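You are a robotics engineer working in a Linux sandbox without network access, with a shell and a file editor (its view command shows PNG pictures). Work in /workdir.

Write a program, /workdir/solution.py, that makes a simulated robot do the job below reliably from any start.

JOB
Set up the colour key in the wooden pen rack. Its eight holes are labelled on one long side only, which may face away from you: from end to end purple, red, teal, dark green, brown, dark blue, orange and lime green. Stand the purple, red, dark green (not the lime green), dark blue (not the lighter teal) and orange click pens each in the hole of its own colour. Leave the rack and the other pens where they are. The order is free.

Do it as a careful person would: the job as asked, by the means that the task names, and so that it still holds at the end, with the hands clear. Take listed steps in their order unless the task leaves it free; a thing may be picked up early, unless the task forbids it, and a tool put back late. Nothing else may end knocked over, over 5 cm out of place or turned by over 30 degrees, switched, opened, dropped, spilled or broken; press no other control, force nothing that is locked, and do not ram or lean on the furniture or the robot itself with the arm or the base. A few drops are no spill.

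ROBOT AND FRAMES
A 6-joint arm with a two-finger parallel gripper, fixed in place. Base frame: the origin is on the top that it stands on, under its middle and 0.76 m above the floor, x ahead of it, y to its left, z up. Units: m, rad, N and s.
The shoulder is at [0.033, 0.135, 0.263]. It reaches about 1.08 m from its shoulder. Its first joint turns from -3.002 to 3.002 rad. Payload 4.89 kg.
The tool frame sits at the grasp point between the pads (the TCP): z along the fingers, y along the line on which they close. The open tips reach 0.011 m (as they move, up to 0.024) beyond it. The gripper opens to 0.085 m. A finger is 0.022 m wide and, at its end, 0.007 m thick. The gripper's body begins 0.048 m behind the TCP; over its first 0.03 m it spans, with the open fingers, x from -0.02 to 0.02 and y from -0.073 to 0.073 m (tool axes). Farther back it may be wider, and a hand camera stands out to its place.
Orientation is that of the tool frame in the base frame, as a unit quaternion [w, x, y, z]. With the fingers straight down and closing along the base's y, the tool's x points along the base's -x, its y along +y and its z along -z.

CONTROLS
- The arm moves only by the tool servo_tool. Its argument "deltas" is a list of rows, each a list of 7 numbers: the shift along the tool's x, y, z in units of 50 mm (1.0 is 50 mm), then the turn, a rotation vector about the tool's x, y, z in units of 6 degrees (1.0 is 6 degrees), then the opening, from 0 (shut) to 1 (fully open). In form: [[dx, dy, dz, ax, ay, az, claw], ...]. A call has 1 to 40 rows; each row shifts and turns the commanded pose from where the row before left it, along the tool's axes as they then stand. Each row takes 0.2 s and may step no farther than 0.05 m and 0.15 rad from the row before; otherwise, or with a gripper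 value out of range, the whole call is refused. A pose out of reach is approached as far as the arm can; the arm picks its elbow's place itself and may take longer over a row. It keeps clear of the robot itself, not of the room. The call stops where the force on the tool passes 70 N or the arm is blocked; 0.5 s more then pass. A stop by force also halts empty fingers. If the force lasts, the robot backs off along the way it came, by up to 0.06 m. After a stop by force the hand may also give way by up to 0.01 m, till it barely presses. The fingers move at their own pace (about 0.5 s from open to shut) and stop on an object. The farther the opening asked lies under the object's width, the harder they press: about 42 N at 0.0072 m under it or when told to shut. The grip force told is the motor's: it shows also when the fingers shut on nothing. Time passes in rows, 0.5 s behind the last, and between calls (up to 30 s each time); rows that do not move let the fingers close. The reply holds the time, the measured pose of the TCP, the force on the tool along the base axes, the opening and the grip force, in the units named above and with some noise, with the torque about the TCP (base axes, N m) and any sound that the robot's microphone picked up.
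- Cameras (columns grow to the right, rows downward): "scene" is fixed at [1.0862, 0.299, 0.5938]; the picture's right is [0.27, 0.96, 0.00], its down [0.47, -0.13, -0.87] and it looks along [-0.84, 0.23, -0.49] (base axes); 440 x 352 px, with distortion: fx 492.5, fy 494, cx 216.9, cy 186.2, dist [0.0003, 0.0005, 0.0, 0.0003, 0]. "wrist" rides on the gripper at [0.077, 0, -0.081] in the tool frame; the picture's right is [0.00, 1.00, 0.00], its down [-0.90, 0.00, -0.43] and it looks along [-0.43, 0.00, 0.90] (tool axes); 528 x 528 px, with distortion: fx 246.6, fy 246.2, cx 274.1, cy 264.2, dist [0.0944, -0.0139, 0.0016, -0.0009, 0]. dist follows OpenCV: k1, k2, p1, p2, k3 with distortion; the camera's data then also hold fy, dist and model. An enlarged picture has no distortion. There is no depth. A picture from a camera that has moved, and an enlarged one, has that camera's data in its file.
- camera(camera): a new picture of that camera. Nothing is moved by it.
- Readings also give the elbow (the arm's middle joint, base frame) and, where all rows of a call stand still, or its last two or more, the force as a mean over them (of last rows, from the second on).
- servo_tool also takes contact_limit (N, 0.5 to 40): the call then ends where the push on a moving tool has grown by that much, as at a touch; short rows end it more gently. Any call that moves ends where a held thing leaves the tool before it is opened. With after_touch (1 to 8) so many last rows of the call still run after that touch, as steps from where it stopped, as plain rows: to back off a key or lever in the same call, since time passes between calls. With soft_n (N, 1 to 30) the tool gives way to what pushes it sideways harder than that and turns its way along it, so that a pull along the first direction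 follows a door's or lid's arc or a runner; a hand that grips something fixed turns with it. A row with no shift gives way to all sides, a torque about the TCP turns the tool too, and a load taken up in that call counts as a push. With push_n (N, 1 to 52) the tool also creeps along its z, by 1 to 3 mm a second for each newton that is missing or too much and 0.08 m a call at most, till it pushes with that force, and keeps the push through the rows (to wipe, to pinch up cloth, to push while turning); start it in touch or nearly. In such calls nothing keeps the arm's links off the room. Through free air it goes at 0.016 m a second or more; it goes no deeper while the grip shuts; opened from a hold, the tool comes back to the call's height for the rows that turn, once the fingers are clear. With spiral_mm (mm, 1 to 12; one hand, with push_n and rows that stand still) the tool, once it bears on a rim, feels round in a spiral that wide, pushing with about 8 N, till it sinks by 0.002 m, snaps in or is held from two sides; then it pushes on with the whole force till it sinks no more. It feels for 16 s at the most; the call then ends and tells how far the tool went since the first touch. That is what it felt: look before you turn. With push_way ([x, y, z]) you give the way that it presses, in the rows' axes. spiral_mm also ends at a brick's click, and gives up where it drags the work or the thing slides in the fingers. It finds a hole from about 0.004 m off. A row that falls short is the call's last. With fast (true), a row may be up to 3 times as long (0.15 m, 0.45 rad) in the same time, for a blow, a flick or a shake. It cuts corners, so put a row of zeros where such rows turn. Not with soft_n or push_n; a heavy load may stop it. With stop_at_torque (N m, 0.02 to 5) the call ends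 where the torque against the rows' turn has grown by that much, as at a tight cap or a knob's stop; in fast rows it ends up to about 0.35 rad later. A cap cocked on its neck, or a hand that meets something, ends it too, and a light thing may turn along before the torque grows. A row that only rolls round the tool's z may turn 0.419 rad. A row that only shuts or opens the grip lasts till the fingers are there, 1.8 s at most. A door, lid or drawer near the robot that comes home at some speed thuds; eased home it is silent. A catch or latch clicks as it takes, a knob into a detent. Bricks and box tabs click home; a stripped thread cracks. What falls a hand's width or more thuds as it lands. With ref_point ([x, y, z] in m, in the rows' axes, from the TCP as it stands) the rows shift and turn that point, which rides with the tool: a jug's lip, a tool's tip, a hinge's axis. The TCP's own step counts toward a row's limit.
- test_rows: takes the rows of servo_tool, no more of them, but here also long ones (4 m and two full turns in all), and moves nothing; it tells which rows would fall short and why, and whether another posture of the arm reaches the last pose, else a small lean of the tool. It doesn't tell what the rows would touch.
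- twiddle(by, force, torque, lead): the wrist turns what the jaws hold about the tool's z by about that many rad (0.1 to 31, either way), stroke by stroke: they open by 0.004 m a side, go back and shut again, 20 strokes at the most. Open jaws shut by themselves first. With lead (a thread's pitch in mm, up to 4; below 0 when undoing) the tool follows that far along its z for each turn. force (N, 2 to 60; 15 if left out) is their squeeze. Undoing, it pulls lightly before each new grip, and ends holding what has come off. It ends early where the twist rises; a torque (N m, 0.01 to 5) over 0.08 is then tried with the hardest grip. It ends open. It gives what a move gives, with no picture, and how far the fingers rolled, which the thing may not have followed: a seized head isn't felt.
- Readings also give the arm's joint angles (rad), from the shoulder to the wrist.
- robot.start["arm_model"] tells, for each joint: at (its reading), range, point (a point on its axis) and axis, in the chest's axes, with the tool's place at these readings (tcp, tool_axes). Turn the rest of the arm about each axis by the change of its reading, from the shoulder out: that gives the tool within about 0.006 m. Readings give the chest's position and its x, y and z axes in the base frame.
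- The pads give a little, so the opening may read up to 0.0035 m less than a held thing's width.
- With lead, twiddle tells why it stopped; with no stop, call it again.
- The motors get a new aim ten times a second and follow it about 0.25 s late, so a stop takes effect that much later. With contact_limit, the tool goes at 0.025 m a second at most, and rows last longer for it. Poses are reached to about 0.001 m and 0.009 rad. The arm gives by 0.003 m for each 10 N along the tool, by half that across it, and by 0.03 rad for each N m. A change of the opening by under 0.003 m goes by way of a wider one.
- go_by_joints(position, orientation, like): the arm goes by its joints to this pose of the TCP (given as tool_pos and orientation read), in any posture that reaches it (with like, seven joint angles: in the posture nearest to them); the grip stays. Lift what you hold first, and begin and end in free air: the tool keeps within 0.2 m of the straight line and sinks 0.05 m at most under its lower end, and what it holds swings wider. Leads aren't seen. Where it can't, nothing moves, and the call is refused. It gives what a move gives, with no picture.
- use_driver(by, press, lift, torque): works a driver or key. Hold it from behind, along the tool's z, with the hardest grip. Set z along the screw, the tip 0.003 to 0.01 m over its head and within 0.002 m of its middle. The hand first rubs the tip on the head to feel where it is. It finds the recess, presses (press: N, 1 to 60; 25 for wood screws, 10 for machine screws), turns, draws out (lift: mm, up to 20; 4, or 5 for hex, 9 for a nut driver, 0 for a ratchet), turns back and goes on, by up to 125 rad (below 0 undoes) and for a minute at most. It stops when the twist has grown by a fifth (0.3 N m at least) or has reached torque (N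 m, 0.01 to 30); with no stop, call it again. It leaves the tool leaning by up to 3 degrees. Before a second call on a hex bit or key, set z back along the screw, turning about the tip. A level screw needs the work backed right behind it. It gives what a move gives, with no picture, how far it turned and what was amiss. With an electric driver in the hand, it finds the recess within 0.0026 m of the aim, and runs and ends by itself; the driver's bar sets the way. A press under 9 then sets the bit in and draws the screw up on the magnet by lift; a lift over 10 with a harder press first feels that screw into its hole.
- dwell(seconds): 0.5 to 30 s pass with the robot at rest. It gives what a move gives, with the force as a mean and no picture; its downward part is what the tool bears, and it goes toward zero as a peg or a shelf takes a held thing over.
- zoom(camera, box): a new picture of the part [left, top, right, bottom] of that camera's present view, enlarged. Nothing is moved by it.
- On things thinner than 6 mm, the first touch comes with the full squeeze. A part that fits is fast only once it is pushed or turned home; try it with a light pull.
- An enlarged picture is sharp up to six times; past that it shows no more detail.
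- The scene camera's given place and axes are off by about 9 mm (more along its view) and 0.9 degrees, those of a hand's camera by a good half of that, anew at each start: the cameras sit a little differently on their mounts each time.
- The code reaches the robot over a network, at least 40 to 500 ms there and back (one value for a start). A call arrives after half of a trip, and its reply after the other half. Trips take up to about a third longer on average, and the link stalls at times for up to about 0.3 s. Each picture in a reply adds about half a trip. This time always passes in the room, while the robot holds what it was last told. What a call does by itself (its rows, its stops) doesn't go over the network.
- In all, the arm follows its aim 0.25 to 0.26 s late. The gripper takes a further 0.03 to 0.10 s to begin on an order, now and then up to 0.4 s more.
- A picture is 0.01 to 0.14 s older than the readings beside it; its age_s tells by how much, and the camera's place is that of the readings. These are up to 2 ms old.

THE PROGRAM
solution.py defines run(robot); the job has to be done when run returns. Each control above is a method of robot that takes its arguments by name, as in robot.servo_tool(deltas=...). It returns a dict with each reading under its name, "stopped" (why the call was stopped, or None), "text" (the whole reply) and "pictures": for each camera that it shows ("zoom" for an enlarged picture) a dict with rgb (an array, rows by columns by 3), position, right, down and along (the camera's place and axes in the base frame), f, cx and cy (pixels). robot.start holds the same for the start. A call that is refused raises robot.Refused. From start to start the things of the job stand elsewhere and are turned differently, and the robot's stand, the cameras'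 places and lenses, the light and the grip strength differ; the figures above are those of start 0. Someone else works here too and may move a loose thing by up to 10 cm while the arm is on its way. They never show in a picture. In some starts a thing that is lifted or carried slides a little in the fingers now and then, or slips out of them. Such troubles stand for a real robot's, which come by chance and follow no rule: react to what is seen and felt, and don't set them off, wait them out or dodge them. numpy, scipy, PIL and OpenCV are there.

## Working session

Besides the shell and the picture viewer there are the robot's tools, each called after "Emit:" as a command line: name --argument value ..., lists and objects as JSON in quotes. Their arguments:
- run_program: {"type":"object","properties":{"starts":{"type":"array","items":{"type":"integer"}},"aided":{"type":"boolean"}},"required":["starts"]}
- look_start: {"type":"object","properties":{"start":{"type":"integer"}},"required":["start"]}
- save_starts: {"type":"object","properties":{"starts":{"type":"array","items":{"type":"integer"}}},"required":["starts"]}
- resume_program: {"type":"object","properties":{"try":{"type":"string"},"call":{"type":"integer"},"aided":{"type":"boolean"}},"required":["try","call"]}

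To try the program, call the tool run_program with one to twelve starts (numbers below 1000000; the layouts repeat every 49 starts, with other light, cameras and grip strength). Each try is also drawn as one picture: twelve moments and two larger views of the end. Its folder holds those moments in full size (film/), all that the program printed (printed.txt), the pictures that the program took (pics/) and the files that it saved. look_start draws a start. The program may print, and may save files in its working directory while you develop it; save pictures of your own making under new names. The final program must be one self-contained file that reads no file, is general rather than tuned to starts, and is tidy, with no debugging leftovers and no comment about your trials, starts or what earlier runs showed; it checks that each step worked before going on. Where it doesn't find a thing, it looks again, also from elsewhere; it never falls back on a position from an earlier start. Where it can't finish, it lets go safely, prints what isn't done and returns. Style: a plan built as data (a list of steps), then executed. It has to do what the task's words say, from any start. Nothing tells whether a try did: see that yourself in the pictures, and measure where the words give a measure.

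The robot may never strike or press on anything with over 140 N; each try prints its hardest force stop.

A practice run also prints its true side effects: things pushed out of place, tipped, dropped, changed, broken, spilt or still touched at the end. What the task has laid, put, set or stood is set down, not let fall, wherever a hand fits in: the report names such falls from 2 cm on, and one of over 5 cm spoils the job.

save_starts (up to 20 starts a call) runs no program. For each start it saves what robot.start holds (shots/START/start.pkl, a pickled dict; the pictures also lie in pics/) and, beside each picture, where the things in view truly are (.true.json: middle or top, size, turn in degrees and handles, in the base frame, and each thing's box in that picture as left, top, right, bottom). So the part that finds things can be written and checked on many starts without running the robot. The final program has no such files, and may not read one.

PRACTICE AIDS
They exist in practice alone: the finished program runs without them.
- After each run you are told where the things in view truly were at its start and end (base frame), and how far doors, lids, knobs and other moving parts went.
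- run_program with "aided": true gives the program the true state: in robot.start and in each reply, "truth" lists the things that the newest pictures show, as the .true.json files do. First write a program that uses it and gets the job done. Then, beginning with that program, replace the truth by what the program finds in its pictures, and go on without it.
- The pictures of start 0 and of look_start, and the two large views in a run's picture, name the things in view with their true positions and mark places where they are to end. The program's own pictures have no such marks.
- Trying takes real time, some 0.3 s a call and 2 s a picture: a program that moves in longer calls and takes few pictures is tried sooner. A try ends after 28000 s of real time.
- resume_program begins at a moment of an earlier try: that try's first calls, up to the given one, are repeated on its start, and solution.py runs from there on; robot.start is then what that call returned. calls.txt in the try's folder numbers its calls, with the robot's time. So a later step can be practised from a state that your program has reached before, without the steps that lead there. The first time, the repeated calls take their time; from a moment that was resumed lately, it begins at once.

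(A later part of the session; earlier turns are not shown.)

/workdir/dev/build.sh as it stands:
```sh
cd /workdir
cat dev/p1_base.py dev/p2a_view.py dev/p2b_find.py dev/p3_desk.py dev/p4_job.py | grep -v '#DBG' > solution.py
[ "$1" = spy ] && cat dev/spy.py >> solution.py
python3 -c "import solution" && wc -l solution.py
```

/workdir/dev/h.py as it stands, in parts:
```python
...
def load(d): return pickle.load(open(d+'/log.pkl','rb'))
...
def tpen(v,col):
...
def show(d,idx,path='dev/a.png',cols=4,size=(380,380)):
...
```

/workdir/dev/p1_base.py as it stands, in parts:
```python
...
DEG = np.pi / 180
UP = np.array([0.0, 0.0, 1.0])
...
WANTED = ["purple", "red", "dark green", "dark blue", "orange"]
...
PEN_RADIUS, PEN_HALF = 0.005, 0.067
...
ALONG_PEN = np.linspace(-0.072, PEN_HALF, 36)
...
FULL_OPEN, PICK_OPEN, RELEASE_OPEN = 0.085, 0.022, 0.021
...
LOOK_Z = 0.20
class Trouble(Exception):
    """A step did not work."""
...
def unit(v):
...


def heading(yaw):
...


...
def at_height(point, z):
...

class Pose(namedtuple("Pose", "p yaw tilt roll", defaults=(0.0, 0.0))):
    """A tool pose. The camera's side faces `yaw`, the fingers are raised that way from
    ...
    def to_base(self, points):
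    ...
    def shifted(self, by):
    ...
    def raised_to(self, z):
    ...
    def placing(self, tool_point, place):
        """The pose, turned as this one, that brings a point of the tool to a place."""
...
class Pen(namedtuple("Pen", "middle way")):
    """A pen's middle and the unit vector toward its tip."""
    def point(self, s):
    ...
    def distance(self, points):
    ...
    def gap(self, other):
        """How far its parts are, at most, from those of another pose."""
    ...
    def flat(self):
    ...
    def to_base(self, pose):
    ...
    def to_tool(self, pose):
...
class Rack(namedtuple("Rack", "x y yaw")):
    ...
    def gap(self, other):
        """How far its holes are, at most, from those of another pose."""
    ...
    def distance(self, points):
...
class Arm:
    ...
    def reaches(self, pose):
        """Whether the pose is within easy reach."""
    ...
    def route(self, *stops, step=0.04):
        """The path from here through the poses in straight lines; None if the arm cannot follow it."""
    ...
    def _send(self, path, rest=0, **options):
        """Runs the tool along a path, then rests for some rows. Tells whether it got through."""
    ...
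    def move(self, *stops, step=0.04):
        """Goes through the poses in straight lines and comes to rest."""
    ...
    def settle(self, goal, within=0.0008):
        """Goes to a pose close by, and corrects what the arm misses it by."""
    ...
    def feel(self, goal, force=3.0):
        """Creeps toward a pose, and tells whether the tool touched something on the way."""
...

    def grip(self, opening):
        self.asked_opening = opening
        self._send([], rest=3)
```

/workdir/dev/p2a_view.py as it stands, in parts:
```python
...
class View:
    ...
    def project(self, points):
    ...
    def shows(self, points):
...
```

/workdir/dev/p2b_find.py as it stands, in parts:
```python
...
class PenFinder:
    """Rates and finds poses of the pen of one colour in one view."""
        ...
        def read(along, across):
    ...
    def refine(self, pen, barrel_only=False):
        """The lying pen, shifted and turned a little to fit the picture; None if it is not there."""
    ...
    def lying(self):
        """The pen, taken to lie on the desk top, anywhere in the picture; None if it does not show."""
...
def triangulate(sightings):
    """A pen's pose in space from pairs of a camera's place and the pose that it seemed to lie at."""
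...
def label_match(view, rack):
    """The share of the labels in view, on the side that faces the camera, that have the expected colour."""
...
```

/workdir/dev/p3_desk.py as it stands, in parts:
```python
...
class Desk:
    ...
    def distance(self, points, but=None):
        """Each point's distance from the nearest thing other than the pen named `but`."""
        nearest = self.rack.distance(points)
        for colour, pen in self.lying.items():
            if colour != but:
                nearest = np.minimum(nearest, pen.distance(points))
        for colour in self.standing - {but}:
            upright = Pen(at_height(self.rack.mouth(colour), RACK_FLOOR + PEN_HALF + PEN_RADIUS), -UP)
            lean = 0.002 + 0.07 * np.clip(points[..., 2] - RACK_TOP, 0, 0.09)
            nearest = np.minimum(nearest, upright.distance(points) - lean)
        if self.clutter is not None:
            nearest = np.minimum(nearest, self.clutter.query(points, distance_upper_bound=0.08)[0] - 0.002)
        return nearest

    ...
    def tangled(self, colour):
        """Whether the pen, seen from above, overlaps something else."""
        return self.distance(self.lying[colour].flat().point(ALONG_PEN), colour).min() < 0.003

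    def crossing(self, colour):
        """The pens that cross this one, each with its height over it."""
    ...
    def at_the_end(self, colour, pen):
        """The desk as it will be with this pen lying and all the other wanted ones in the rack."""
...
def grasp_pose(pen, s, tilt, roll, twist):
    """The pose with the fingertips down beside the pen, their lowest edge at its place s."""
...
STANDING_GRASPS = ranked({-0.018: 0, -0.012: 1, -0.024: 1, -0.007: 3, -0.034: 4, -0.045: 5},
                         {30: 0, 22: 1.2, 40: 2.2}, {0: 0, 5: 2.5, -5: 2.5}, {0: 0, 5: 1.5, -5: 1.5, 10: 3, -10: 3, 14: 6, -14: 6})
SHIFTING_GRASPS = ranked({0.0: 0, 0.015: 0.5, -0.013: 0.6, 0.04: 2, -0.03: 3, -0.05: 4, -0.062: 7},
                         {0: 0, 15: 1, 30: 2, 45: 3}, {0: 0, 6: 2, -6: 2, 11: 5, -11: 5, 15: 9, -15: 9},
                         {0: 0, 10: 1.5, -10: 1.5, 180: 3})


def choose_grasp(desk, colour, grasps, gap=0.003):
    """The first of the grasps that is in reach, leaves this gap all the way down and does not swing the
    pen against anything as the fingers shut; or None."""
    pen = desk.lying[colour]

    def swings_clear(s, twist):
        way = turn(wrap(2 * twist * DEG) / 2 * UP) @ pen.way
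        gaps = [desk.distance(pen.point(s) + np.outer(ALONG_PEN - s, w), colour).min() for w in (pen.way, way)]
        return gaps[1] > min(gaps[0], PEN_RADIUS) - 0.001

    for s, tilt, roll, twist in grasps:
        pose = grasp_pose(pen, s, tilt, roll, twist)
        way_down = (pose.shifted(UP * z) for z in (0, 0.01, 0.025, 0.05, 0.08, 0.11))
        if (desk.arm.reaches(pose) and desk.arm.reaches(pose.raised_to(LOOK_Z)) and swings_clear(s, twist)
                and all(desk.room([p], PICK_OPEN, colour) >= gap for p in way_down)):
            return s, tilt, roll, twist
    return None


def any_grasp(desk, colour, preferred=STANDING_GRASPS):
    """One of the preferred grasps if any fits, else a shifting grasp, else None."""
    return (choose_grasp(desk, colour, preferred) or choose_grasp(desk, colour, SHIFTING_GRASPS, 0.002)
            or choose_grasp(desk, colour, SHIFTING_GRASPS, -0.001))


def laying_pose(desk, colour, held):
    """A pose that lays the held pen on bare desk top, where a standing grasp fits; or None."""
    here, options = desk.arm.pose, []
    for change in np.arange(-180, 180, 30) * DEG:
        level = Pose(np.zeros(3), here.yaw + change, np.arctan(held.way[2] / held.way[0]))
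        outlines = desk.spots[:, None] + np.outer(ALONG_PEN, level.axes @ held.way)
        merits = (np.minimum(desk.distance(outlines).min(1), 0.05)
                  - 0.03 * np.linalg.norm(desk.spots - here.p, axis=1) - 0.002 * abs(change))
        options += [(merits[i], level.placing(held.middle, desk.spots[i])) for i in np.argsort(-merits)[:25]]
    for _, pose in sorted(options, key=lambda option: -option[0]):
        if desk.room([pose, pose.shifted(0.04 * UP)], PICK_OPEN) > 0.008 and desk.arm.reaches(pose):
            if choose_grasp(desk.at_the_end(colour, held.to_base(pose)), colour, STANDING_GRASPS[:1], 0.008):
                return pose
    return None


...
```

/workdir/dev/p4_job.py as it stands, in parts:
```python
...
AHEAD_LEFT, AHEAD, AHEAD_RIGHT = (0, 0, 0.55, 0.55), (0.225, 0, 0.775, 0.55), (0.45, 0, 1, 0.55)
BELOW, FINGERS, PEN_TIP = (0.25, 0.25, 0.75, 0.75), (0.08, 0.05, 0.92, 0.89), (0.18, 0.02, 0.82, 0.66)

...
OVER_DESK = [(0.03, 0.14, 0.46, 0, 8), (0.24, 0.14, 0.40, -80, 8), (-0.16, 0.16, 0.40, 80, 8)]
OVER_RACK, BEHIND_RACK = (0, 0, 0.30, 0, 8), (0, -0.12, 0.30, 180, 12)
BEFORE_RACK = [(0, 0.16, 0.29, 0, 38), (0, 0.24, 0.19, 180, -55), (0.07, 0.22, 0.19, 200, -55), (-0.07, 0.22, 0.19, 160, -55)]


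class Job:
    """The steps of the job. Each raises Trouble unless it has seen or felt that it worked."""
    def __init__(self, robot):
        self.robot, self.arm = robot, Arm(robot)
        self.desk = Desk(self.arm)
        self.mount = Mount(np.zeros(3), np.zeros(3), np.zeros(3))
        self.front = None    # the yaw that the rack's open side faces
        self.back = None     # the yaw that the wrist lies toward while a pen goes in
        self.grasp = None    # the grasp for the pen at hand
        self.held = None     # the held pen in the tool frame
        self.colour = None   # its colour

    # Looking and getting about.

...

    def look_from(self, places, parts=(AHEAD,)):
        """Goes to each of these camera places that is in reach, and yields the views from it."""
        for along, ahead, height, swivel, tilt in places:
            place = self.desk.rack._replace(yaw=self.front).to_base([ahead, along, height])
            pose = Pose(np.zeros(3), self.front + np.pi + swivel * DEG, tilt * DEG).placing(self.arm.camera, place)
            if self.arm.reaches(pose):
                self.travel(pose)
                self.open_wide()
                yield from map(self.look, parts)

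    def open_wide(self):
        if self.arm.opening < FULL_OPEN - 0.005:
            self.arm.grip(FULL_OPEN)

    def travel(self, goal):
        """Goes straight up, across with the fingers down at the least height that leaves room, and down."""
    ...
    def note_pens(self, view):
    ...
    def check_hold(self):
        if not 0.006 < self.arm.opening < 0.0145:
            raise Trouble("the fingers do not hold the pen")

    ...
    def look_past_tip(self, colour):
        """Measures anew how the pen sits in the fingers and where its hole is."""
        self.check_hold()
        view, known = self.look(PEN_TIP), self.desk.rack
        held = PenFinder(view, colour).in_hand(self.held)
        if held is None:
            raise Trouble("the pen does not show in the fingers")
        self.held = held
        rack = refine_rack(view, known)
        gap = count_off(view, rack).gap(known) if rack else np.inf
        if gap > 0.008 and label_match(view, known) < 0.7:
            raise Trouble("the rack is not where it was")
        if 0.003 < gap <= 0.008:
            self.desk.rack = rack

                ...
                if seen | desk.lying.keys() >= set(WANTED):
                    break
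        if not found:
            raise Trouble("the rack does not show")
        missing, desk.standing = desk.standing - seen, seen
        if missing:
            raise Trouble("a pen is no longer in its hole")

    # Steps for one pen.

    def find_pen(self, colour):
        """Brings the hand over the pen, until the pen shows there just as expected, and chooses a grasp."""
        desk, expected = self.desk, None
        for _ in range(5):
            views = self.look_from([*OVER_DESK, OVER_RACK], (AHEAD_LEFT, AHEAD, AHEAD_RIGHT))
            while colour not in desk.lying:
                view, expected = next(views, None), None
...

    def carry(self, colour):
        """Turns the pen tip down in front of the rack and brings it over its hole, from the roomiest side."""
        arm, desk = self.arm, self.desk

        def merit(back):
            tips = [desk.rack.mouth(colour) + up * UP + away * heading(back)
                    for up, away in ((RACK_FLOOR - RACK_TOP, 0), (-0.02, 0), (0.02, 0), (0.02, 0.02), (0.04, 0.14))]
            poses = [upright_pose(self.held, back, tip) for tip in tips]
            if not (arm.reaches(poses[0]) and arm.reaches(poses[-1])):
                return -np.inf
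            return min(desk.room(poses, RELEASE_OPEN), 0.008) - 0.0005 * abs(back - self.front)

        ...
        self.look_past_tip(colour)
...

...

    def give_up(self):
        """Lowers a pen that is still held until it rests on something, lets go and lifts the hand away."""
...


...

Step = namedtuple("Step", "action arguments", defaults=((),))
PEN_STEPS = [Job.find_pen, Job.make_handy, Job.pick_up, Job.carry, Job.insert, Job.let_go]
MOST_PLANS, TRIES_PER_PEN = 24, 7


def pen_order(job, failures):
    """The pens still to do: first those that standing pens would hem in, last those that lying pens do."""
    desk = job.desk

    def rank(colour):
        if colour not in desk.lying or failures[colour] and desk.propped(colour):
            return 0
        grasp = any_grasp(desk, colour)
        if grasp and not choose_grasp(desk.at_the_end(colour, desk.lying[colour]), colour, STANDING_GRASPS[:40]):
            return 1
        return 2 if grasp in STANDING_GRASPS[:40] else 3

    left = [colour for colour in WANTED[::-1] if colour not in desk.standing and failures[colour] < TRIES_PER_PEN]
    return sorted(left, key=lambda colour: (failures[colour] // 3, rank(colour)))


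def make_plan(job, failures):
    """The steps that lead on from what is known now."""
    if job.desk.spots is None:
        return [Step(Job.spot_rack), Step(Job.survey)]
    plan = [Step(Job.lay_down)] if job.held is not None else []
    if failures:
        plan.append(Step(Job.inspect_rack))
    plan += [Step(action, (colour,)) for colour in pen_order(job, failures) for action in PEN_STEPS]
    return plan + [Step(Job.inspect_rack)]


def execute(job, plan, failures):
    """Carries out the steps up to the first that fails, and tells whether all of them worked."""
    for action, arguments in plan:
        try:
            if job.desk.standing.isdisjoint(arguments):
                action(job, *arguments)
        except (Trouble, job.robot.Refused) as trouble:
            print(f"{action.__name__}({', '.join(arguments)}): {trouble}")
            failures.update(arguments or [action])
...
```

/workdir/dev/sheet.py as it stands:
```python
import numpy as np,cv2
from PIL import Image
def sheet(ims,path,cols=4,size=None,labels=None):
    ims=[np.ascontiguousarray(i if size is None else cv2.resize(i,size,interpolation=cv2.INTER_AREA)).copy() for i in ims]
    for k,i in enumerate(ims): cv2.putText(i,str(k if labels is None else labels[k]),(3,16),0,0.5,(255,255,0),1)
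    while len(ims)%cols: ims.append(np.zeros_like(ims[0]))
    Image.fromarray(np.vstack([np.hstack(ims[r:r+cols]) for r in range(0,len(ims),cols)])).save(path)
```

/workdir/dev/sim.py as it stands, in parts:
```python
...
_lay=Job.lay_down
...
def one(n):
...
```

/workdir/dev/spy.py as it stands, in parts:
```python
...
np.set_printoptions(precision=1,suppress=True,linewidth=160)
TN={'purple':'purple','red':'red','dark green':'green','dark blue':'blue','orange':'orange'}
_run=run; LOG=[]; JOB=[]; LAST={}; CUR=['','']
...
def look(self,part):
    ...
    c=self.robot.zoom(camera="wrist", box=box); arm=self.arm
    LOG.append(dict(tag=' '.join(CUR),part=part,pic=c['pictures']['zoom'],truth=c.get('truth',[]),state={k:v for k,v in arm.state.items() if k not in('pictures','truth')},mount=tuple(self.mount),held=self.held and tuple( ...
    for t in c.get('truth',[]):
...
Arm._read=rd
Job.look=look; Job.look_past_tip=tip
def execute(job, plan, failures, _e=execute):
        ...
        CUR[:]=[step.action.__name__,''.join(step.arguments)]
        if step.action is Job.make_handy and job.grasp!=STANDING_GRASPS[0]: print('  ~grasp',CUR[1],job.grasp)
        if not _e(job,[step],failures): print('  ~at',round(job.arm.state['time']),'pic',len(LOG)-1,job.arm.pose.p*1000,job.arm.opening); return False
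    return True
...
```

```bash
cd /workdir; cat dev/h.py; cat dev/sim.py; cat dev/t8.py; cat dev/t9.py; ls runs; ls runs/*11* | head -30; ls shots | tr '\n' ' '; nproc
```

```text
import sys,pickle,time,glob,os; sys.path.insert(0,'dev')
from sheet import sheet
for f in sorted(glob.glob('dev/p[0-9]*.py')): exec(compile(open(f).read(),f,'exec'))
np.set_printoptions(precision=2,suppress=True,linewidth=170)
TN={'purple':'purple','red':'red','dark green':'green','dark blue':'blue','orange':'orange','lime green':'lime green','teal':'teal'}
def tool(c):
    w,x,y,z=c['state']['orientation']; return Pose.from_axes(np.array(c['state']['tool_pos']),Rotation.from_quat([x,y,z,w]).as_matrix())
def load(d): return pickle.load(open(d+'/log.pkl','rb'))
RUNS=[d for d in sorted(glob.glob('runs/*')) if d[5:8]>='008' and os.path.exists(d+'/log.pkl')]
def views(d,pick=lambda i,c: True):
    L=load(d); m=Mount(*L[-1]['mount'])
    for i,c in enumerate(L):
        if not pick(i,c): continue
        v=m.view(c['pic'],tool(c),c['state']['opening']); v.tag,_,v.col=c['tag'].partition(' '); v.T={t['name']:t for t in c['truth']}; v.opening=c['state']['opening']; v.run=d[14:]; v.c=c; v.i=i
        v.rack=c['rack'] and Rack(*c['rack'])
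        yield v
def tpen(v,col):
    t=v.T[TN[col]+' click pen']; b=v.T.get(TN[col]+' pen button')
    return Pen(np.array(t['centre']),unit(np.array(b['axis'])) if b else heading(t['yaw']*DEG))
def show(d,idx,path='dev/a.png',cols=4,size=(380,380)):
    L=load(d); sheet([L[i]['pic']['rgb'] for i in idx],path,cols,size,['%d %s'%(i,L[i]['tag']) for i in idx])
class Fake:
    def __init__(s,n): s.start=pickle.load(open('shots/%d/start.pkl'%n,'rb'))
exec(open('dev/h.py').read())
import json
if not os.path.exists('dev/relief.pkl'):
    d='runs/009_start9'; V=list(views(d,lambda i,c:i<8)); c=load(d)[8]; rack=Rack(*c['rack'])
    desk=Desk(None,rack,{k:Pen(*v) for k,v in c['lying'].items()})
    for col in WANTED: desk.lying[col]=tpen(V[0],col)
    plane = grid(rack.to_base([0, 0, 0]) - 0.45, rack.to_base([0, 0, 0]) + 0.45, 0.0, 0.0015)
    raised, bare = relief(V, plane); raised=raised[desk.distance(raised * [1, 1, 0]) > 0.015]
    amid = ndimage.distance_transform_edt(ndimage.binary_closing(bare, iterations=15), 0.0015) > 0.05
    pickle.dump((raised,plane[::12, ::12][amid[::12, ::12]] + PEN_RADIUS * UP),open('dev/relief.pkl','wb'))
RAISED,SPOTS=pickle.load(open('dev/relief.pkl','rb'))
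class Robot(Fake):
    class Refused(Exception): pass
    def __init__(s,n):
        Fake.__init__(s,n%30); s.p=np.array(s.start['tool_pos']); w,x,y,z=s.start['orientation']; s.R=Rotation.from_quat([x,y,z,w]).as_matrix(); s.rows=0
    def servo_tool(s,deltas,contact_limit=None):
        stop=None
        for r in np.array(deltas):
            assert np.linalg.norm(r[:3])<=1 and np.linalg.norm(r[3:6])*6*DEG<=0.15,r
            s.p=s.p+s.R@r[:3]*0.05; s.R=s.R@turn(r[3:6]*6*DEG); s.rows+=1
            if contact_limit and JOB.held is not None and s.R[2,2]>-0.7 and (s.p+s.R@JOB.held.point(PEN_HALF))[2]<0.011: stop='touch'; break
        x,y,z,w=Rotation.from_matrix(s.R).as_quat()
        return dict(tool_pos=s.p,orientation=[w,x,y,z],opening=max(r[6]*0.085,0.01),stopped=stop)
class PenFinder:
    def __init__(s,v,c): s.c=c
    def lying(s): return TRUE.get(s.c)
    def refine(s,p,b=False): USED.append((s.c[-5:],JOB.grasp)); return TRUE.pop(s.c)
    def in_hand(s,h): return h
    def stands_in(s,m): return s.c not in TRUE
RACK=Rack(0.162,0.51,np.pi/2)
find_rack=lambda v:RACK; refine_rack=count_off=lambda v,r:r
Job.look=lambda s,p:1
def survey(self):
    global JOB; JOB=self
    n=len([*self.look_from(OVER_DESK), *self.look_from([BEFORE_RACK[0], OVER_RACK])]); assert n==5
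    self.note_pens(1); self.desk.clutter=cKDTree(RAISED[self.desk.distance(RAISED*[1,1,0])>0.015]); self.desk.spots=SPOTS
Job.survey=survey
_lay=Job.lay_down
def lay_down(self): _lay(self); TRUE[self.colour]=self.desk.lying[self.colour]
Job.lay_down=lay_down
def layout(n):
    T={'lime green':Pen(np.array([.16,.765,.005]),heading(np.pi/2))}
    if n<30:
        for f in glob.glob('shots/%d/pics/*.true.json'%n):
            J=json.load(open(f)); J=J if isinstance(J,list) else J.get('things',J.get('truth'))
            for t in J:
                for c in WANTED+['lime green']:
                    if t['name']==TN[c]+' click pen': T[c]=Pen(np.array(t['centre']),heading(t['yaw']*DEG))
    g=np.random.default_rng(n); D=Desk(None,RACK,T,clutter=cKDTree(RAISED*[1,1,0]+0.005*UP))
    for c in WANTED:
        while c not in T:
            p=Pen(np.array([g.uniform(.13,.46),g.uniform(.32,.83),.005]),heading(g.uniform(0,7)))
            if D.distance(p.point(ALONG_PEN)).min()>0.008 and RACK.distance(p.point(ALONG_PEN)).min()>0.012: T[c]=p
    return T
def one(n):
    global TRUE,USED
    import io,contextlib
    TRUE=layout(n); T0=dict(TRUE); USED=[]; r=Robot(n); t=time.time(); o=io.StringIO()
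    with contextlib.redirect_stdout(o): run(r)
    lines=o.getvalue().strip().split('\n')
    print(n,'%.0fs'%(time.time()-t),r.rows,[u for u in USED if u[1] not in STANDING_GRASPS],list(dict.fromkeys(lines[:-1])),[(c,T0[c].middle[:2]*1000,round(yaw_of(T0[c].way)/DEG)) for c in WANTED if c in TRUE],flush=True)
if __name__=='__main__':
    from multiprocessing import Pool
    with Pool(2) as P: P.map(one,eval(sys.argv[1]),1)
exec(open('dev/h.py').read())
from multiprocessing import Pool
def one(d):
    S=[];G=[];out=[];h0={}
    for v in views(d,lambda i,c:c['tag'].startswith(('carry','insert'))):
        held=h0.setdefault(v.col,Pen(*v.c['held']))
        F=PenFinder(v,v.col); p=F.in_hand(held)
        if p is None: out.append('none %d'%v.i); continue
        S.append([F.fine[0]*1000,F.fine[1]/DEG,F.last])
        if abs(S[-1][1])>1.8: out.append('%d %s sw %.1f'%(v.i,v.col,S[-1][1]))
        if len(sys.argv)>1:
            r=refine_rack(v,v.rack); g=count_off(v,r).gap(v.rack) if r else np.inf; lm=label_match(v,v.rack)
            e=np.linalg.norm(r.mouth(v.col)-v.rack.mouth(v.col)) if r else 0; G.append(e*1000)
            if g>0.003 or lm<0.8: out.append('%d %s gap %.1f/%.1f lm %.2f'%(v.i,v.tag[:3],g*1000,e*1000,lm))
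    if S: print(d[5:],np.mean(S,0)[:2],np.std(S,0)[:2],np.min(S,0)[2].round(2),np.round(max(G or [0]),1),*out,sep=' | ')
cv2.setNumThreads(1)
with Pool(2) as P: P.map(one,RUNS,1)
exec(open('dev/h.py').read())
from multiprocessing import Pool
def one(d):
    ims=[];lab=[];sc=[];neg=[]
    for v in views(d):
        if v.tag in('s0','s1','s2','s3','s4','high','low'):
            for col in (WANTED+['lime green'] if v.tag!='low' else [v.col]):
                F=PenFinder(v,col); p=F.lying()
                if TN[col]+' click pen' not in v.T: 
                    tp=Pen(np.array([.16,.765,.005]),heading(np.pi/2))
                    if p is None or np.linalg.norm(p.middle-tp.middle)<0.02: continue
                else: tp=tpen(v,col)
                vis=v.shows(tp.point(np.array([-0.025,0.055]))).all() and tp.middle[2]<0.01
                bad=(p is None and vis) or (p is not None and np.linalg.norm(p.middle-tp.middle)>0.003)
                if bad:
                    im=v.picture['rgb'].copy(); q=p or tp
                    a,b=v.project(q.point(np.array([-.067,.067]))).astype(int); cv2.line(im,tuple(a.tolist()),tuple(b.tolist()),(0,255,255) if p else (255,0,255),1); cv2.circle(im,tuple(b.tolist()),4,(0,255,255),1)
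                    ims.append(im); lab.append('%s %s %s %.2f'%(v.run,v.tag,col,F.last))
                elif p: sc.append(F.last)
                else: neg.append(F.last)
    print(d,np.sort(sc)[:5],np.sort(neg)[-4:])
    return ims,lab
cv2.setNumThreads(1)
with Pool(2) as P: R=P.map(one,RUNS)
ims=sum([r[0] for r in R],[]); lab=sum([r[1] for r in R],[]); print(lab)
if ims: sheet(ims[:12],'dev/a.png',4,(380,380),lab)
002_start1
004_start0
005_start0
006_start1
006_start5
007_start11
007_start2
007_start6
007_start7
008_start11
009_start0
009_start1
009_start10
009_start3
009_start4
009_start5
009_start8
009_start9
010_start10
011_start0
011_start10
011_start14
011_start20
011_start29
011_start4
011_start5
011_start8
runs/007_start11:
calls.txt
film
film.png
log.pkl
pics
printed.txt
solution.py

runs/008_start11:
calls.txt
film
film.png
log.pkl
pics
printed.txt
solution.py

runs/011_start0:
calls.txt
film
film.png
log.pkl
pics
printed.txt
solution.py

runs/011_start10:
calls.txt
film
0 1 10 11 12 13 14 15 16 17 18 19 2 20 21 22 23 24 25 26 27 28 29 3 4 5 6 7 8 9 2
```

```bash
cd /workdir; cat runs/011_start14/printed.txt | head -30; cat > /tmp/a.py <<'E'
exec(open('dev/h.py').read())
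L=load('runs/011_start14'); print([(i,c['tag']) for i,c in enumerate(L)][:30])
show('runs/011_start14',[0,1,2,3,8,9,10,11])
E
python3 /tmp/a.py
```

```text
  ~grasp dark green (0.0, 0, 0, 0)
  ~~stop ['make_handy', 'dark green'] stopped in row 6: the force on the tool changed by as much as was asked; the commanded pose now lies on the row's line, as far along as the tool got
  ~~stop ['make_handy', 'dark green'] stopped in row 12: the force on the tool changed by as much as was asked; the commanded pose now lies on the row's line, as far along as the tool got
  ~grasp dark blue (-0.018, 22, 0, 0)
  ~grasp red (-0.018, 30, 0, -10)
  ~slid 24 ['carry', 'red'] [ 1.8  0.  -2.4] 2.0 err [0. 0. 0.]
  ~grasp orange (-0.013, 0, 0, 0)
All five pens stand in their holes.
[(0, 'survey '), (1, 'survey '), (2, 'survey '), (3, 'survey '), (4, 'survey '), (5, 'survey '), (6, 'survey '), (7, 'survey '), (8, 'find_pen dark green'), (9, 'make_handy dark green'), (10, 'make_handy dark green'), (11, 'pick_up dark green'), (12, 'carry dark green'), (13, 'carry dark green'), (14, 'insert dark green'), (15, 'let_go dark green'), (16, 'find_pen dark blue'), (17, 'pick_up dark blue'), (18, 'carry dark blue'), (19, 'carry dark blue'), (20, 'insert dark blue'), (21, 'let_go dark blue'), (22, 'find_pen red'), (23, 'pick_up red'), (24, 'carry red'), (25, 'carry red'), (26, 'insert red'), (27, 'let_go red'), (28, 'find_pen purple'), (29, 'pick_up purple')]
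```

View /workdir/dev/a.png

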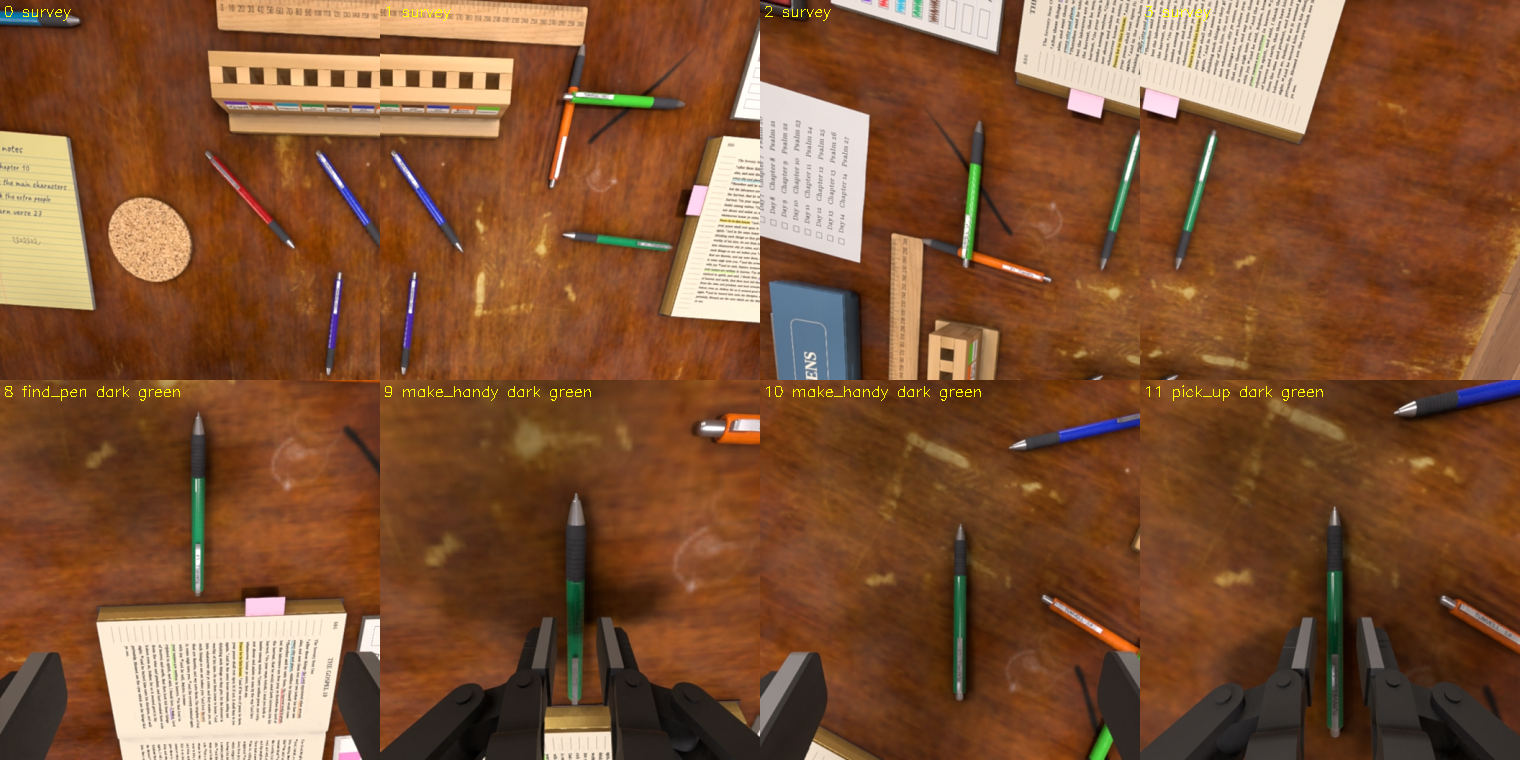

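```bash
cd /workdir; cp dev/p4_job.py /tmp/p4_old.py; python3 - <<'E'
import re
s=open('dev/p4_job.py').read()
def sub(a,b):
    global s
    assert s.count(a)==1,(s.count(a),a)
    s=s.replace(a,b)
def between(a,b,new):
    global s
    i=s.index(a); j=s.index(b,i) if b else len(s)
    s=s[:i]+new+s[j:]
sub('''BEFORE_RACK = [(0, 0.16, 0.29, 0, 38), (0, 0.24, 0.19, 180, -55), (0.07, 0.22, 0.19, 200, -55), (-0.07, 0.22, 0.19, 160, -55)]
''','''BEFORE_RACK = [(0, 0.16, 0.29, 0, 38), (0, 0.24, 0.19, 180, -55),
               (0.07, 0.22, 0.19, 200, -55), (-0.07, 0.22, 0.19, 160, -55)]
AROUND_PEN = [(0.08, -0.02, 0.31, 0, 0), (0, 0.11, 0.31, 0, 20), (-0.08, -0.02, 0.31, 0, 0)]
''')
sub('''        self.grasp = None    # the grasp for the pen at hand
''','')
sub('''        self.colour = None   # its colour
''','''        self.colour = None   # its colour
        self.homes = {}      # where other pens lay that had to be lifted off a wanted one, by colour
''')
between('    def look_from(','    def open_wide','''    def look_from(self, places, parts=(AHEAD,), about=None):
        """Goes to each of these camera places, about the rack or a point, that is in reach, and yields the views."""
        x, y, _ = self.desk.rack if about is None else about
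        for along, ahead, height, swivel, tilt in places:
            place = Rack(x, y, self.front).to_base([ahead, along, height])
            pose = Pose(np.zeros(3), self.front + np.pi + swivel * DEG, tilt * DEG).placing(self.arm.camera, place)
            if self.arm.reaches(pose):
                self.travel(pose)
                self.open_wide()
                yield from map(self.look, parts)

''')
between('    # Steps for one pen.','    def carry(','''    # Handling a lying pen.

    def search(self, colour):
        """Looks over the desk from one place after another until the pen's place is known."""
        views = self.look_from([*OVER_DESK, OVER_RACK], (AHEAD_LEFT, AHEAD, AHEAD_RIGHT))
        while colour not in self.desk.lying:
            view = next(views, None)
            if view is None:
                raise Trouble("the pen does not show anywhere")
            self.note_pens(view)

    def gauge(self, colour):
        """Measures from three sides how a pen, and those that cross it, lie in space."""
        desk = self.desk
        views = list(self.look_from(AROUND_PEN, (WIDE,), desk.lying[colour].middle))
        for other in (colour, *desk.crossing(colour)):
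            sightings = [(view.place, pen) for view in views if (pen := PenFinder(view, other).lying())]
            if len(sightings) > 1:
                desk.lying[other] = triangulate(sightings)

    def take(self, colour, grasp):
        """Comes down round the pen, centres on it by sight, feels for the desk top and shuts the fingers."""
        arm, desk = self.arm, self.desk
        if grasp is None:
            raise Trouble("the hand cannot get at the pen")
        pose = grasp_pose(desk.lying[colour], *grasp)
        if not arm.route(pose.raised_to(LOOK_Z)):
            self.travel(pose.raised_to(LOOK_Z))
        arm.grip(PICK_OPEN)
        arm.move(pose.raised_to(LOOK_Z), pose.shifted(0.035 * UP))
        arm.settle(pose.shifted(0.016 * UP))
        pen = PenFinder(self.look(FINGERS), colour).refine(desk.lying.pop(colour), grasp not in STANDING_GRASPS)
        if pen is None:
            raise Trouble("the pen is not between the fingers")
        desk.lying[colour] = pen
        pose = grasp_pose(pen, *grasp)
        arm.settle(pose.shifted(0.014 * UP))
        arm.feel(pose.shifted(-0.003 * UP))
        if arm.pose.p[2] > pose.p[2] + 0.004:
            raise Trouble("the fingers meet something before they are round the pen")
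        if pose.roll:
            arm.grip(0.014)
            arm.feel(arm.pose.shifted(-0.003 * UP))
        arm.grip(0.0)
        held = desk.lying.pop(colour).to_tool(arm.pose)
        if not arm.holds_pen():
            arm.grip(PICK_OPEN)
            raise Trouble("the fingers did not shut on the pen")
        self.held, self.colour = Pen(held.middle * [1, 0, 1], unit(held.way * [1, 0, 1])), colour

    def set_down(self, pose):
        """Lowers the held pen by feel at this pose, and lets go."""
        arm = self.arm
        self.travel(pose.shifted(0.03 * UP))
        arm.feel(pose.shifted(-0.005 * UP))
        self.check_hold()
        self.desk.lying[self.colour], self.held = self.held.to_base(pose), None
        arm.grip(0.016)

    def lay_down(self):
        """Sets the held pen down on a free part of the desk top."""
        self.check_hold()
        pose = laying_pose(self.desk, self.colour, self.held)
        if pose is None:
            raise Trouble("there is no free place for the pen")
        self.set_down(pose)

    # Steps for one pen.

    def find_pen(self, colour):
        """Brings the hand over the pen, until the pen shows there just as expected."""
        desk = self.desk
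        for _ in range(4):
            self.search(colour)
            grasp = choose_grasp(desk, colour) or shifting_grasp(desk, colour) or SHIFTING_GRASPS[0]
            self.travel(grasp_pose(desk.lying[colour], *grasp).raised_to(LOOK_Z))
            self.open_wide()
            expected = desk.lying.pop(colour).flat()
            self.note_pens(self.look(BELOW))
            if colour in desk.lying and desk.tangled(colour):
                return self.gauge(colour)
            if colour in desk.lying and desk.lying[colour].gap(expected) < 0.012:
                return
        raise Trouble("the pen does not stay in one place")

    def uncover(self, colour):
        """Lays aside any pen that lies on top of this one."""
        desk = self.desk
        for other, height in desk.crossing(colour).items():
            if height > 0.003:
                if other not in WANTED:
                    self.homes.setdefault(other, desk.lying[other].flat())
                self.take(other, shifting_grasp(desk, other))
                self.lay_down()
                self.find_pen(colour)

    def make_handy(self, colour):
        """Lays the pen elsewhere if it cannot be taken up for standing where it is."""
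        if not choose_grasp(self.desk, colour):
            self.take(colour, shifting_grasp(self.desk, colour))
            self.lay_down()
            self.find_pen(colour)

    def pick_up(self, colour):
        self.take(colour, choose_grasp(self.desk, colour))

''')
between('    def lay_down(self):\n        """Sets the held pen down on a free part of the desk top."""\n        arm = self.arm','    def give_up','''    # Steps at the end.

    def put_back(self):
        """Returns the other pens that were laid aside to where they lay."""
        desk = self.desk
        for colour, home in list(self.homes.items()):
            self.find_pen(colour)
            if desk.lying[colour].gap(home) > 0.02:
                grasps = [grasp for grasp in PLAIN_GRASPS if choose_grasp(desk.at_the_end(colour, home), colour, [grasp])]
                grasp = choose_grasp(desk, colour, grasps)
                self.take(colour, grasp)
                self.set_down(grasp_pose(home, *grasp))
                self.find_pen(colour)
            if desk.lying[colour].gap(home) > 0.02:
                raise Trouble(f"the {colour} pen is not back in its place")
            del self.homes[colour]

''')
sub('''        if not 0.006 < self.arm.opening < 0.0145:
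            raise Trouble("the fingers do not hold the pen")''','''        if not self.arm.holds_pen():
            raise Trouble("the fingers do not hold the pen")''')
sub('''BELOW, FINGERS, PEN_TIP = (0.25, 0.25, 0.75, 0.75), (0.08, 0.05, 0.92, 0.89), (0.18, 0.02, 0.82, 0.66)''',
'''WIDE, BELOW = (0.17, 0, 0.83, 0.66), (0.25, 0.25, 0.75, 0.75)
FINGERS, PEN_TIP = (0.08, 0.05, 0.92, 0.89), (0.18, 0.02, 0.82, 0.66)''')
sub('label_match(view, known) < 0.7','label_match(view, known) < 0.6')
between('Step = namedtuple(',None,'''Step = namedtuple("Step", "action arguments", defaults=((),))
PEN_STEPS = [Job.find_pen, Job.uncover, Job.make_handy, Job.pick_up, Job.carry, Job.insert, Job.let_go]
TRIES = 7


def pen_order(desk, failures):
    """The pens still to do: first lost ones and those that standing pens would hem in, last those that
    lying pens do and those that keep failing."""
    def rank(colour):
        if colour not in desk.lying:
            return 0
        if not choose_grasp(desk.at_the_end(colour, desk.lying[colour]), colour, EASY_GRASPS):
            return 1 if shifting_grasp(desk, colour) else 3
        return 2 if choose_grasp(desk, colour, EASY_GRASPS) else 3

    left = [colour for colour in WANTED[::-1] if colour not in desk.standing and failures[colour] < TRIES]
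    return sorted(left, key=lambda colour: (failures[colour] // 3, rank(colour)))


def make_plan(job, failures):
    """The steps that lead on from what is known now. Failures are counted by pen, or else by step."""
    if job.desk.spots is None:
        plan = [Step(Job.spot_rack), Step(Job.survey)]
    else:
        plan = [Step(Job.lay_down)] if job.held is not None else []
        plan += [Step(Job.inspect_rack)] if failures else []
        plan += [Step(action, (colour,)) for colour in pen_order(job.desk, failures) for action in PEN_STEPS]
        plan += [Step(Job.put_back), Step(Job.inspect_rack)]
    return [Step(Job.give_up)] if any(failures[step.action] >= TRIES for step in plan) else plan


def execute(job, plan, failures):
    """Carries out the steps up to the first that fails, and tells whether all of them worked."""
    for action, arguments in plan:
        try:
            if job.desk.standing.isdisjoint(arguments):
                action(job, *arguments)
        except (Trouble, job.robot.Refused, ValueError, cv2.error) as trouble:
            print(f"{action.__name__}({', '.join(arguments)}): {trouble}")
            failures.update(arguments or [action])
            if job.arm.opening < PEN_RADIUS:
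                job.held = None
            return False
    return True


def run(robot):
    job, failures, ended = Job(robot), Counter(), False
    while not ended:
        plan = make_plan(job, failures)
        worked = execute(job, plan, failures)
        ended = plan[-1].action is Job.give_up or (worked and plan[-1].action is Job.inspect_rack)
    undone = [f"the {colour} pen is not in its hole" for colour in WANTED if colour not in job.desk.standing]
    undone += [f"the {colour} pen is not back in its place" for colour in job.homes]
    print(f"Not done: {'; '.join(undone)}." if undone else "All five pens stand in their holes.")
''')
open('dev/p4_job.py','w').write(s)

s=open('dev/p1_base.py').read()
sub('''    def grip(self, opening):
        self.asked_opening = opening
        self._send([], rest=3)
''','''    def grip(self, opening):
        self.asked_opening = opening
        self._send([], rest=3)

    def holds_pen(self):
        return PEN_RADIUS <= self.opening < 2 * PEN_RADIUS + 0.0045
''')
open('dev/p1_base.py','w').write(s)

s=open('dev/p3_desk.py').read()
between('def any_grasp(','def laying_pose','''def shifting_grasp(desk, colour):
    """A grasp that serves to lay the pen elsewhere, if need be with no gap to spare; or None."""
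    return choose_grasp(desk, colour, SHIFTING_GRASPS, 0.002) or choose_grasp(desk, colour, SHIFTING_GRASPS, -0.001)


''')
sub('def choose_grasp(desk, colour, grasps, gap=0.003):','def choose_grasp(desk, colour, grasps=STANDING_GRASPS, gap=0.003):')
sub('''                         {0: 0, 10: 1.5, -10: 1.5, 180: 3})
''','''                         {0: 0, 10: 1.5, -10: 1.5, 180: 3})
EASY_GRASPS = STANDING_GRASPS[:40]
PLAIN_GRASPS = [(s, tilt, roll, twist) for s, tilt, roll, twist in SHIFTING_GRASPS if roll == twist % 180 == 0]
''')
sub('''        return self.distance(self.lying[colour].flat().point(ALONG_PEN), colour).min() < 0.003
''','''        curtain = self.lying[colour].flat().point(ALONG_PEN) + np.arange(0, 0.06, 0.004)[:, None, None] * UP
        return self.distance(curtain, colour).min() < 0.003
''')
sub('RACK_FLOOR + PEN_HALF + PEN_RADIUS), -UP)','RACK_FLOOR + PEN_HALF + 0.003), -UP)')
open('dev/p3_desk.py','w').write(s)

s=open('dev/spy.py').read()
sub("'orange':'orange'}","'orange':'orange','lime green':'lime green','teal':'teal'}")
sub(",grasp=self.grasp))","))")
sub("        if step.action is Job.make_handy and job.grasp!=STANDING_GRASPS[0]: print('  ~grasp',CUR[1],job.grasp)\n","")
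sub("Job.look=look;","""_take=Job.take
def take(self,colour,grasp):
    if grasp not in STANDING_GRASPS[:12]: print('  ~grasp',CUR,colour,grasp)
    _take(self,colour,grasp); LAST.pop(TN[colour]+' click pen',None)
_gauge=Job.gauge
def gauge(self,colour):
    _gauge(self,colour); T={t['name']:t for t in LOG[-1]['truth']}
    for c in (colour,*self.desk.crossing(colour)):
        p=self.desk.lying[c]; t=T.get(TN[c]+' click pen')
        print('  ~gauge',len(LOG)-1,c,p.middle*1000,round(np.arcsin(p.way[2])/DEG,1),t and np.array(t['centre'])*1000)
Job.take=take; Job.gauge=gauge
Job.look=look;""")
open('dev/spy.py','w').write(s)
E
grep -n "any_grasp\|self.grasp\|propped" dev/p*.py; cat dev/t10.py; python3 - <<'E'
import json,glob,numpy as np
names=set()
for n in range(30):
    T={}
    for f in glob.glob('shots/%d/pics/*.true.json'%n):
        J=json.load(open(f)); J=J if isinstance(J,list) else J.get('things',J.get('truth'))
        for t in J: T[t['name']]=t; names.add(t['name'])
    print(n,[(k,t['centre'],t.get('yaw')) for k,t in T.items() if 'click pen' in k and t['centre'][2]>0.0065])
print(names)
E
```

```text
exec(open('dev/h.py').read())
ims=[]
for d in RUNS[:3]:
    V=list(itertools.islice(views(d),9)); t=time.time()
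    plane=grid([-0.05,0.15],[0.6,0.98],0.0,0.0015)
    pts,bare=relief(V[:6],plane); print(time.time()-t,len(pts))
    im=np.zeros(plane.shape[:2]+(3,),np.float32)
    for v in V[:6][::-1]:
        m=v.shows(plane); im[m]=v.sample(v.rgb,plane)[m]
    im=im.astype(np.uint8); im2=im.copy(); im2[~bare]//=3
    ij=np.round((pts[:,:2]-plane[0,0,:2])/0.0015).astype(int)
    im2[ij[:,0],ij[:,1]]=cv2.applyColorMap((pts[:,2]/0.06*255).astype(np.uint8)[:,None],cv2.COLORMAP_JET)[:,0,::-1]
    ims+=[im,im2]
    v=V[6+RUNS.index(d)]; m=v.picture['rgb'].copy(); m[v.unhidden==0,2]=200; ims.append(cv2.resize(m,im.shape[1::-1]))
sheet(ims,'dev/b.png',3,(480,376))
for d in RUNS: print(d,min(c['state']['joint angles'][1] for c in load(d)),max(c['state']['joint angles'][3] for c in load(d)))
0 []
1 []
2 []
3 []
4 []
5 []
6 []
7 []
8 []
9 []
10 []
11 []
12 []
13 []
14 []
15 []
16 []
17 []
18 []
19 []
20 []
21 []
22 []
23 []
24 []
25 []
26 []
27 []
28 []
29 []
{'red pen clip', 'orange click pen', 'notepad', 'red pen button', 'pen tin', 'left table drawer', 'blue pen button', 'green rack hole', 'pen rack', 'purple pen button', 'orange rack hole', 'dial', 'purple click pen', 'yellow pencil', 'blue pen clip', 'green click pen', 'blue click pen', 'lime green pen button', 'ruler', 'purple rack hole', 'red click pen', 'green pen clip', 'blue rack hole', 'coaster', 'lime green pen clip', 'orange pen clip', 'purple pen clip', 'kitchen timer', 'pen tin lid', 'lime green click pen', 'reading plan sheet', 'red rack hole', 'orange pen button'}
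```

```bash
cd /workdir; python3 - <<'E'
s=open('dev/sim.py').read()
s=s.replace("USED.append((s.c[-5:],JOB.grasp)); return TRUE.pop(s.c)","return TRUE.pop(s.c)")
s=s.replace('''_lay=Job.lay_down
def lay_down(self): _lay(self); TRUE[self.colour]=self.desk.lying[self.colour]
Job.lay_down=lay_down''','''_lay=Job.set_down
def set_down(self,pose): _lay(self,pose); TRUE[self.colour]=self.desk.lying[self.colour]
Job.set_down=set_down
_take=Job.take
def take(self,c,g): USED.append((c[-5:],g)); _take(self,c,g)
Job.take=take
def gauge(self,c):
    n=len(list(self.look_from(AROUND_PEN,(WIDE,),self.desk.lying[c].middle))); USED.append(('gauge',n))
    if 'lime green' in self.desk.crossing(c):
        TRUE['lime green']=self.desk.lying['lime green']=TRUE['lime green']._replace(middle=at_height(TRUE['lime green'].middle,0.012))
Job.gauge=gauge''')
open('dev/sim.py','w').write(s)
s=open('dev/t9.py').read()
s=s[:s.index('def one')]+'''def one(d):
    ims=[];lab=[];sc=[];neg=[]; T={}
    for v in views(d,lambda i,c:c['tag'].startswith(('survey','find_pen'))):
        if not v.T: break
        for col in WANTED+['lime green']:
            F=PenFinder(v,col); p=F.lying()
            if TN[col]+' click pen' in v.T: T[col]=tpen(v,col)
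            tp=T.get(col,Pen(np.array([.16,.765,.005]),heading(np.pi/2)))
            if TN[col]+' click pen' not in v.T and (p is None or np.linalg.norm(p.middle-tp.middle)<0.02): continue
            vis=v.shows(tp.point(np.array([-0.025,0.055]))).all() and tp.middle[2]<0.01
            bad=(p is None and vis) or (p is not None and np.linalg.norm(p.middle-tp.middle)>0.003)
            if bad:
                im=v.picture['rgb'].copy(); q=p or tp
                a,b=v.project(q.point(np.array([-.067,.067]))).astype(int); cv2.line(im,tuple(a.tolist()),tuple(b.tolist()),(0,255,255) if p else (255,0,255),1); cv2.circle(im,tuple(b.tolist()),4,(0,255,255),1)
                ims.append(im); lab.append('%s %d %s %.2f'%(v.run,v.i,col,F.last))
            elif p: sc.append(F.last)
            else: neg.append(F.last)
    if sc: print(d,np.sort(sc)[:5],np.sort(neg)[-4:])
    return ims,lab
'''+s[s.index('cv2.setNumThreads'):]
open('dev/t9.py','w').write(s)
E
time python3 dev/sim.py "range(60)" | awk '{ if ($0 !~ /\[\] \[\] \[\]$/) print }'; time python3 dev/t9.py
```

```text
0 3s 1264 [('gauge', 3), ('green', (0.0, 0, 0, 0)), ('green', (0.0, 0, 0, 0))] [] []
5 3s 1033 [('green', (0.0, 0, 0, 0))] [] []
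8 2s 1198 [('gauge', 3), ('green', (0.0, 0, 0, 0)), ('green', (0.0, 0, 0, 0))] [] []
6 5s 1035 [('red', (0.0, 0, 6, 0))] [] []
10 2s 1023 [('green', (0.0, 0, 0, 0))] [] []
11 2s 1024 [('green', (0.0, 0, 0, 0))] [] []
14 3s 1200 [('green', (0.0, 0, 0, 0)), ('gauge', 3), ('green', (0.0, 0, 0, 0)), ('green', (0.0, 0, 0, 0))] [] []
20 2s 996 [('range', (0.0, 0, 0, 0))] [] []
27 2s 936 [('green', (0.0, 0, 0, 0))] [] []
29 2s 942 [('green', (0.015, 15, 0, 0))] [] []
34 2s 990 [('green', (0.0, 0, 0, 0))] [] []
44 2s 1023 [('green', (0.0, 0, 0, 0))] [] []
49 2s 962 [('green', (0.015, 0, 0, 0))] [] []
50 2s 1061 [('green', (0.0, 0, 0, -10))] [] []
52 2s 999 [('red', (0.0, 0, 0, 0))] [] []
54 2s 994 [('range', (0.04, 30, 0, 180))] [] []
57 2s 1124 [(' blue', (0.0, 0, 0, 0)), ('green', (0.015, 0, 0, 0))] [] []
runs/009_start10 [0.66 0.84 0.9  0.91 0.97] [0.24 0.25 0.29 0.3 ]
runs/009_start3 [0.86 0.87 0.88 0.9  0.91] [0.17 0.2  0.2  0.22]
runs/009_start4 [0.69 0.79 0.9  0.91 0.91] [0.14 0.14 0.17 0.19]
['11 2 dark green 0.00', '11 16 purple 0.23', '0 1 lime green 0.95', '0 2 lime green 0.84', '0 6 dark blue 0.04', '10 19 lime green 0.32', '3 26 purple 0.12', '4 28 lime green 0.10', '8 0 red 0.24', '8 1 lime green 0.95', '8 2 lime green 0.96', '8 8 lime green 0.89', '8 20 lime green 0.89', '8 45 lime green 0.96', '8 46 lime green 0.94', '8 47 lime green 0.95', '8 59 lime green 0.96', '8 60 lime green 0.95', '8 61 lime green 0.95', '8 73 lime green 0.95', '8 74 lime green 0.95', '8 75 lime green 0.94', '8 87 lime green 0.95', '8 88 lime green 0.95', '8 89 lime green 0.94', '8 101 lime green 0.96', '8 102 lime green 0.95', '8 103 lime green 0.95', '8 107 orange 0.43', '8 115 lime green 0.95', '8 116 lime green 0.95', '8 117 lime green 0.95', '8 121 orange 0.46', '8 129 lime green 0.96',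 '8 130 lime green 0.94', '8 131 lime green 0.95']
real	0m54.779s
user	1m44.227s
sys	0m1.265s

real	6m21.064s
user	7m45.974s
sys	0m19.404s
```

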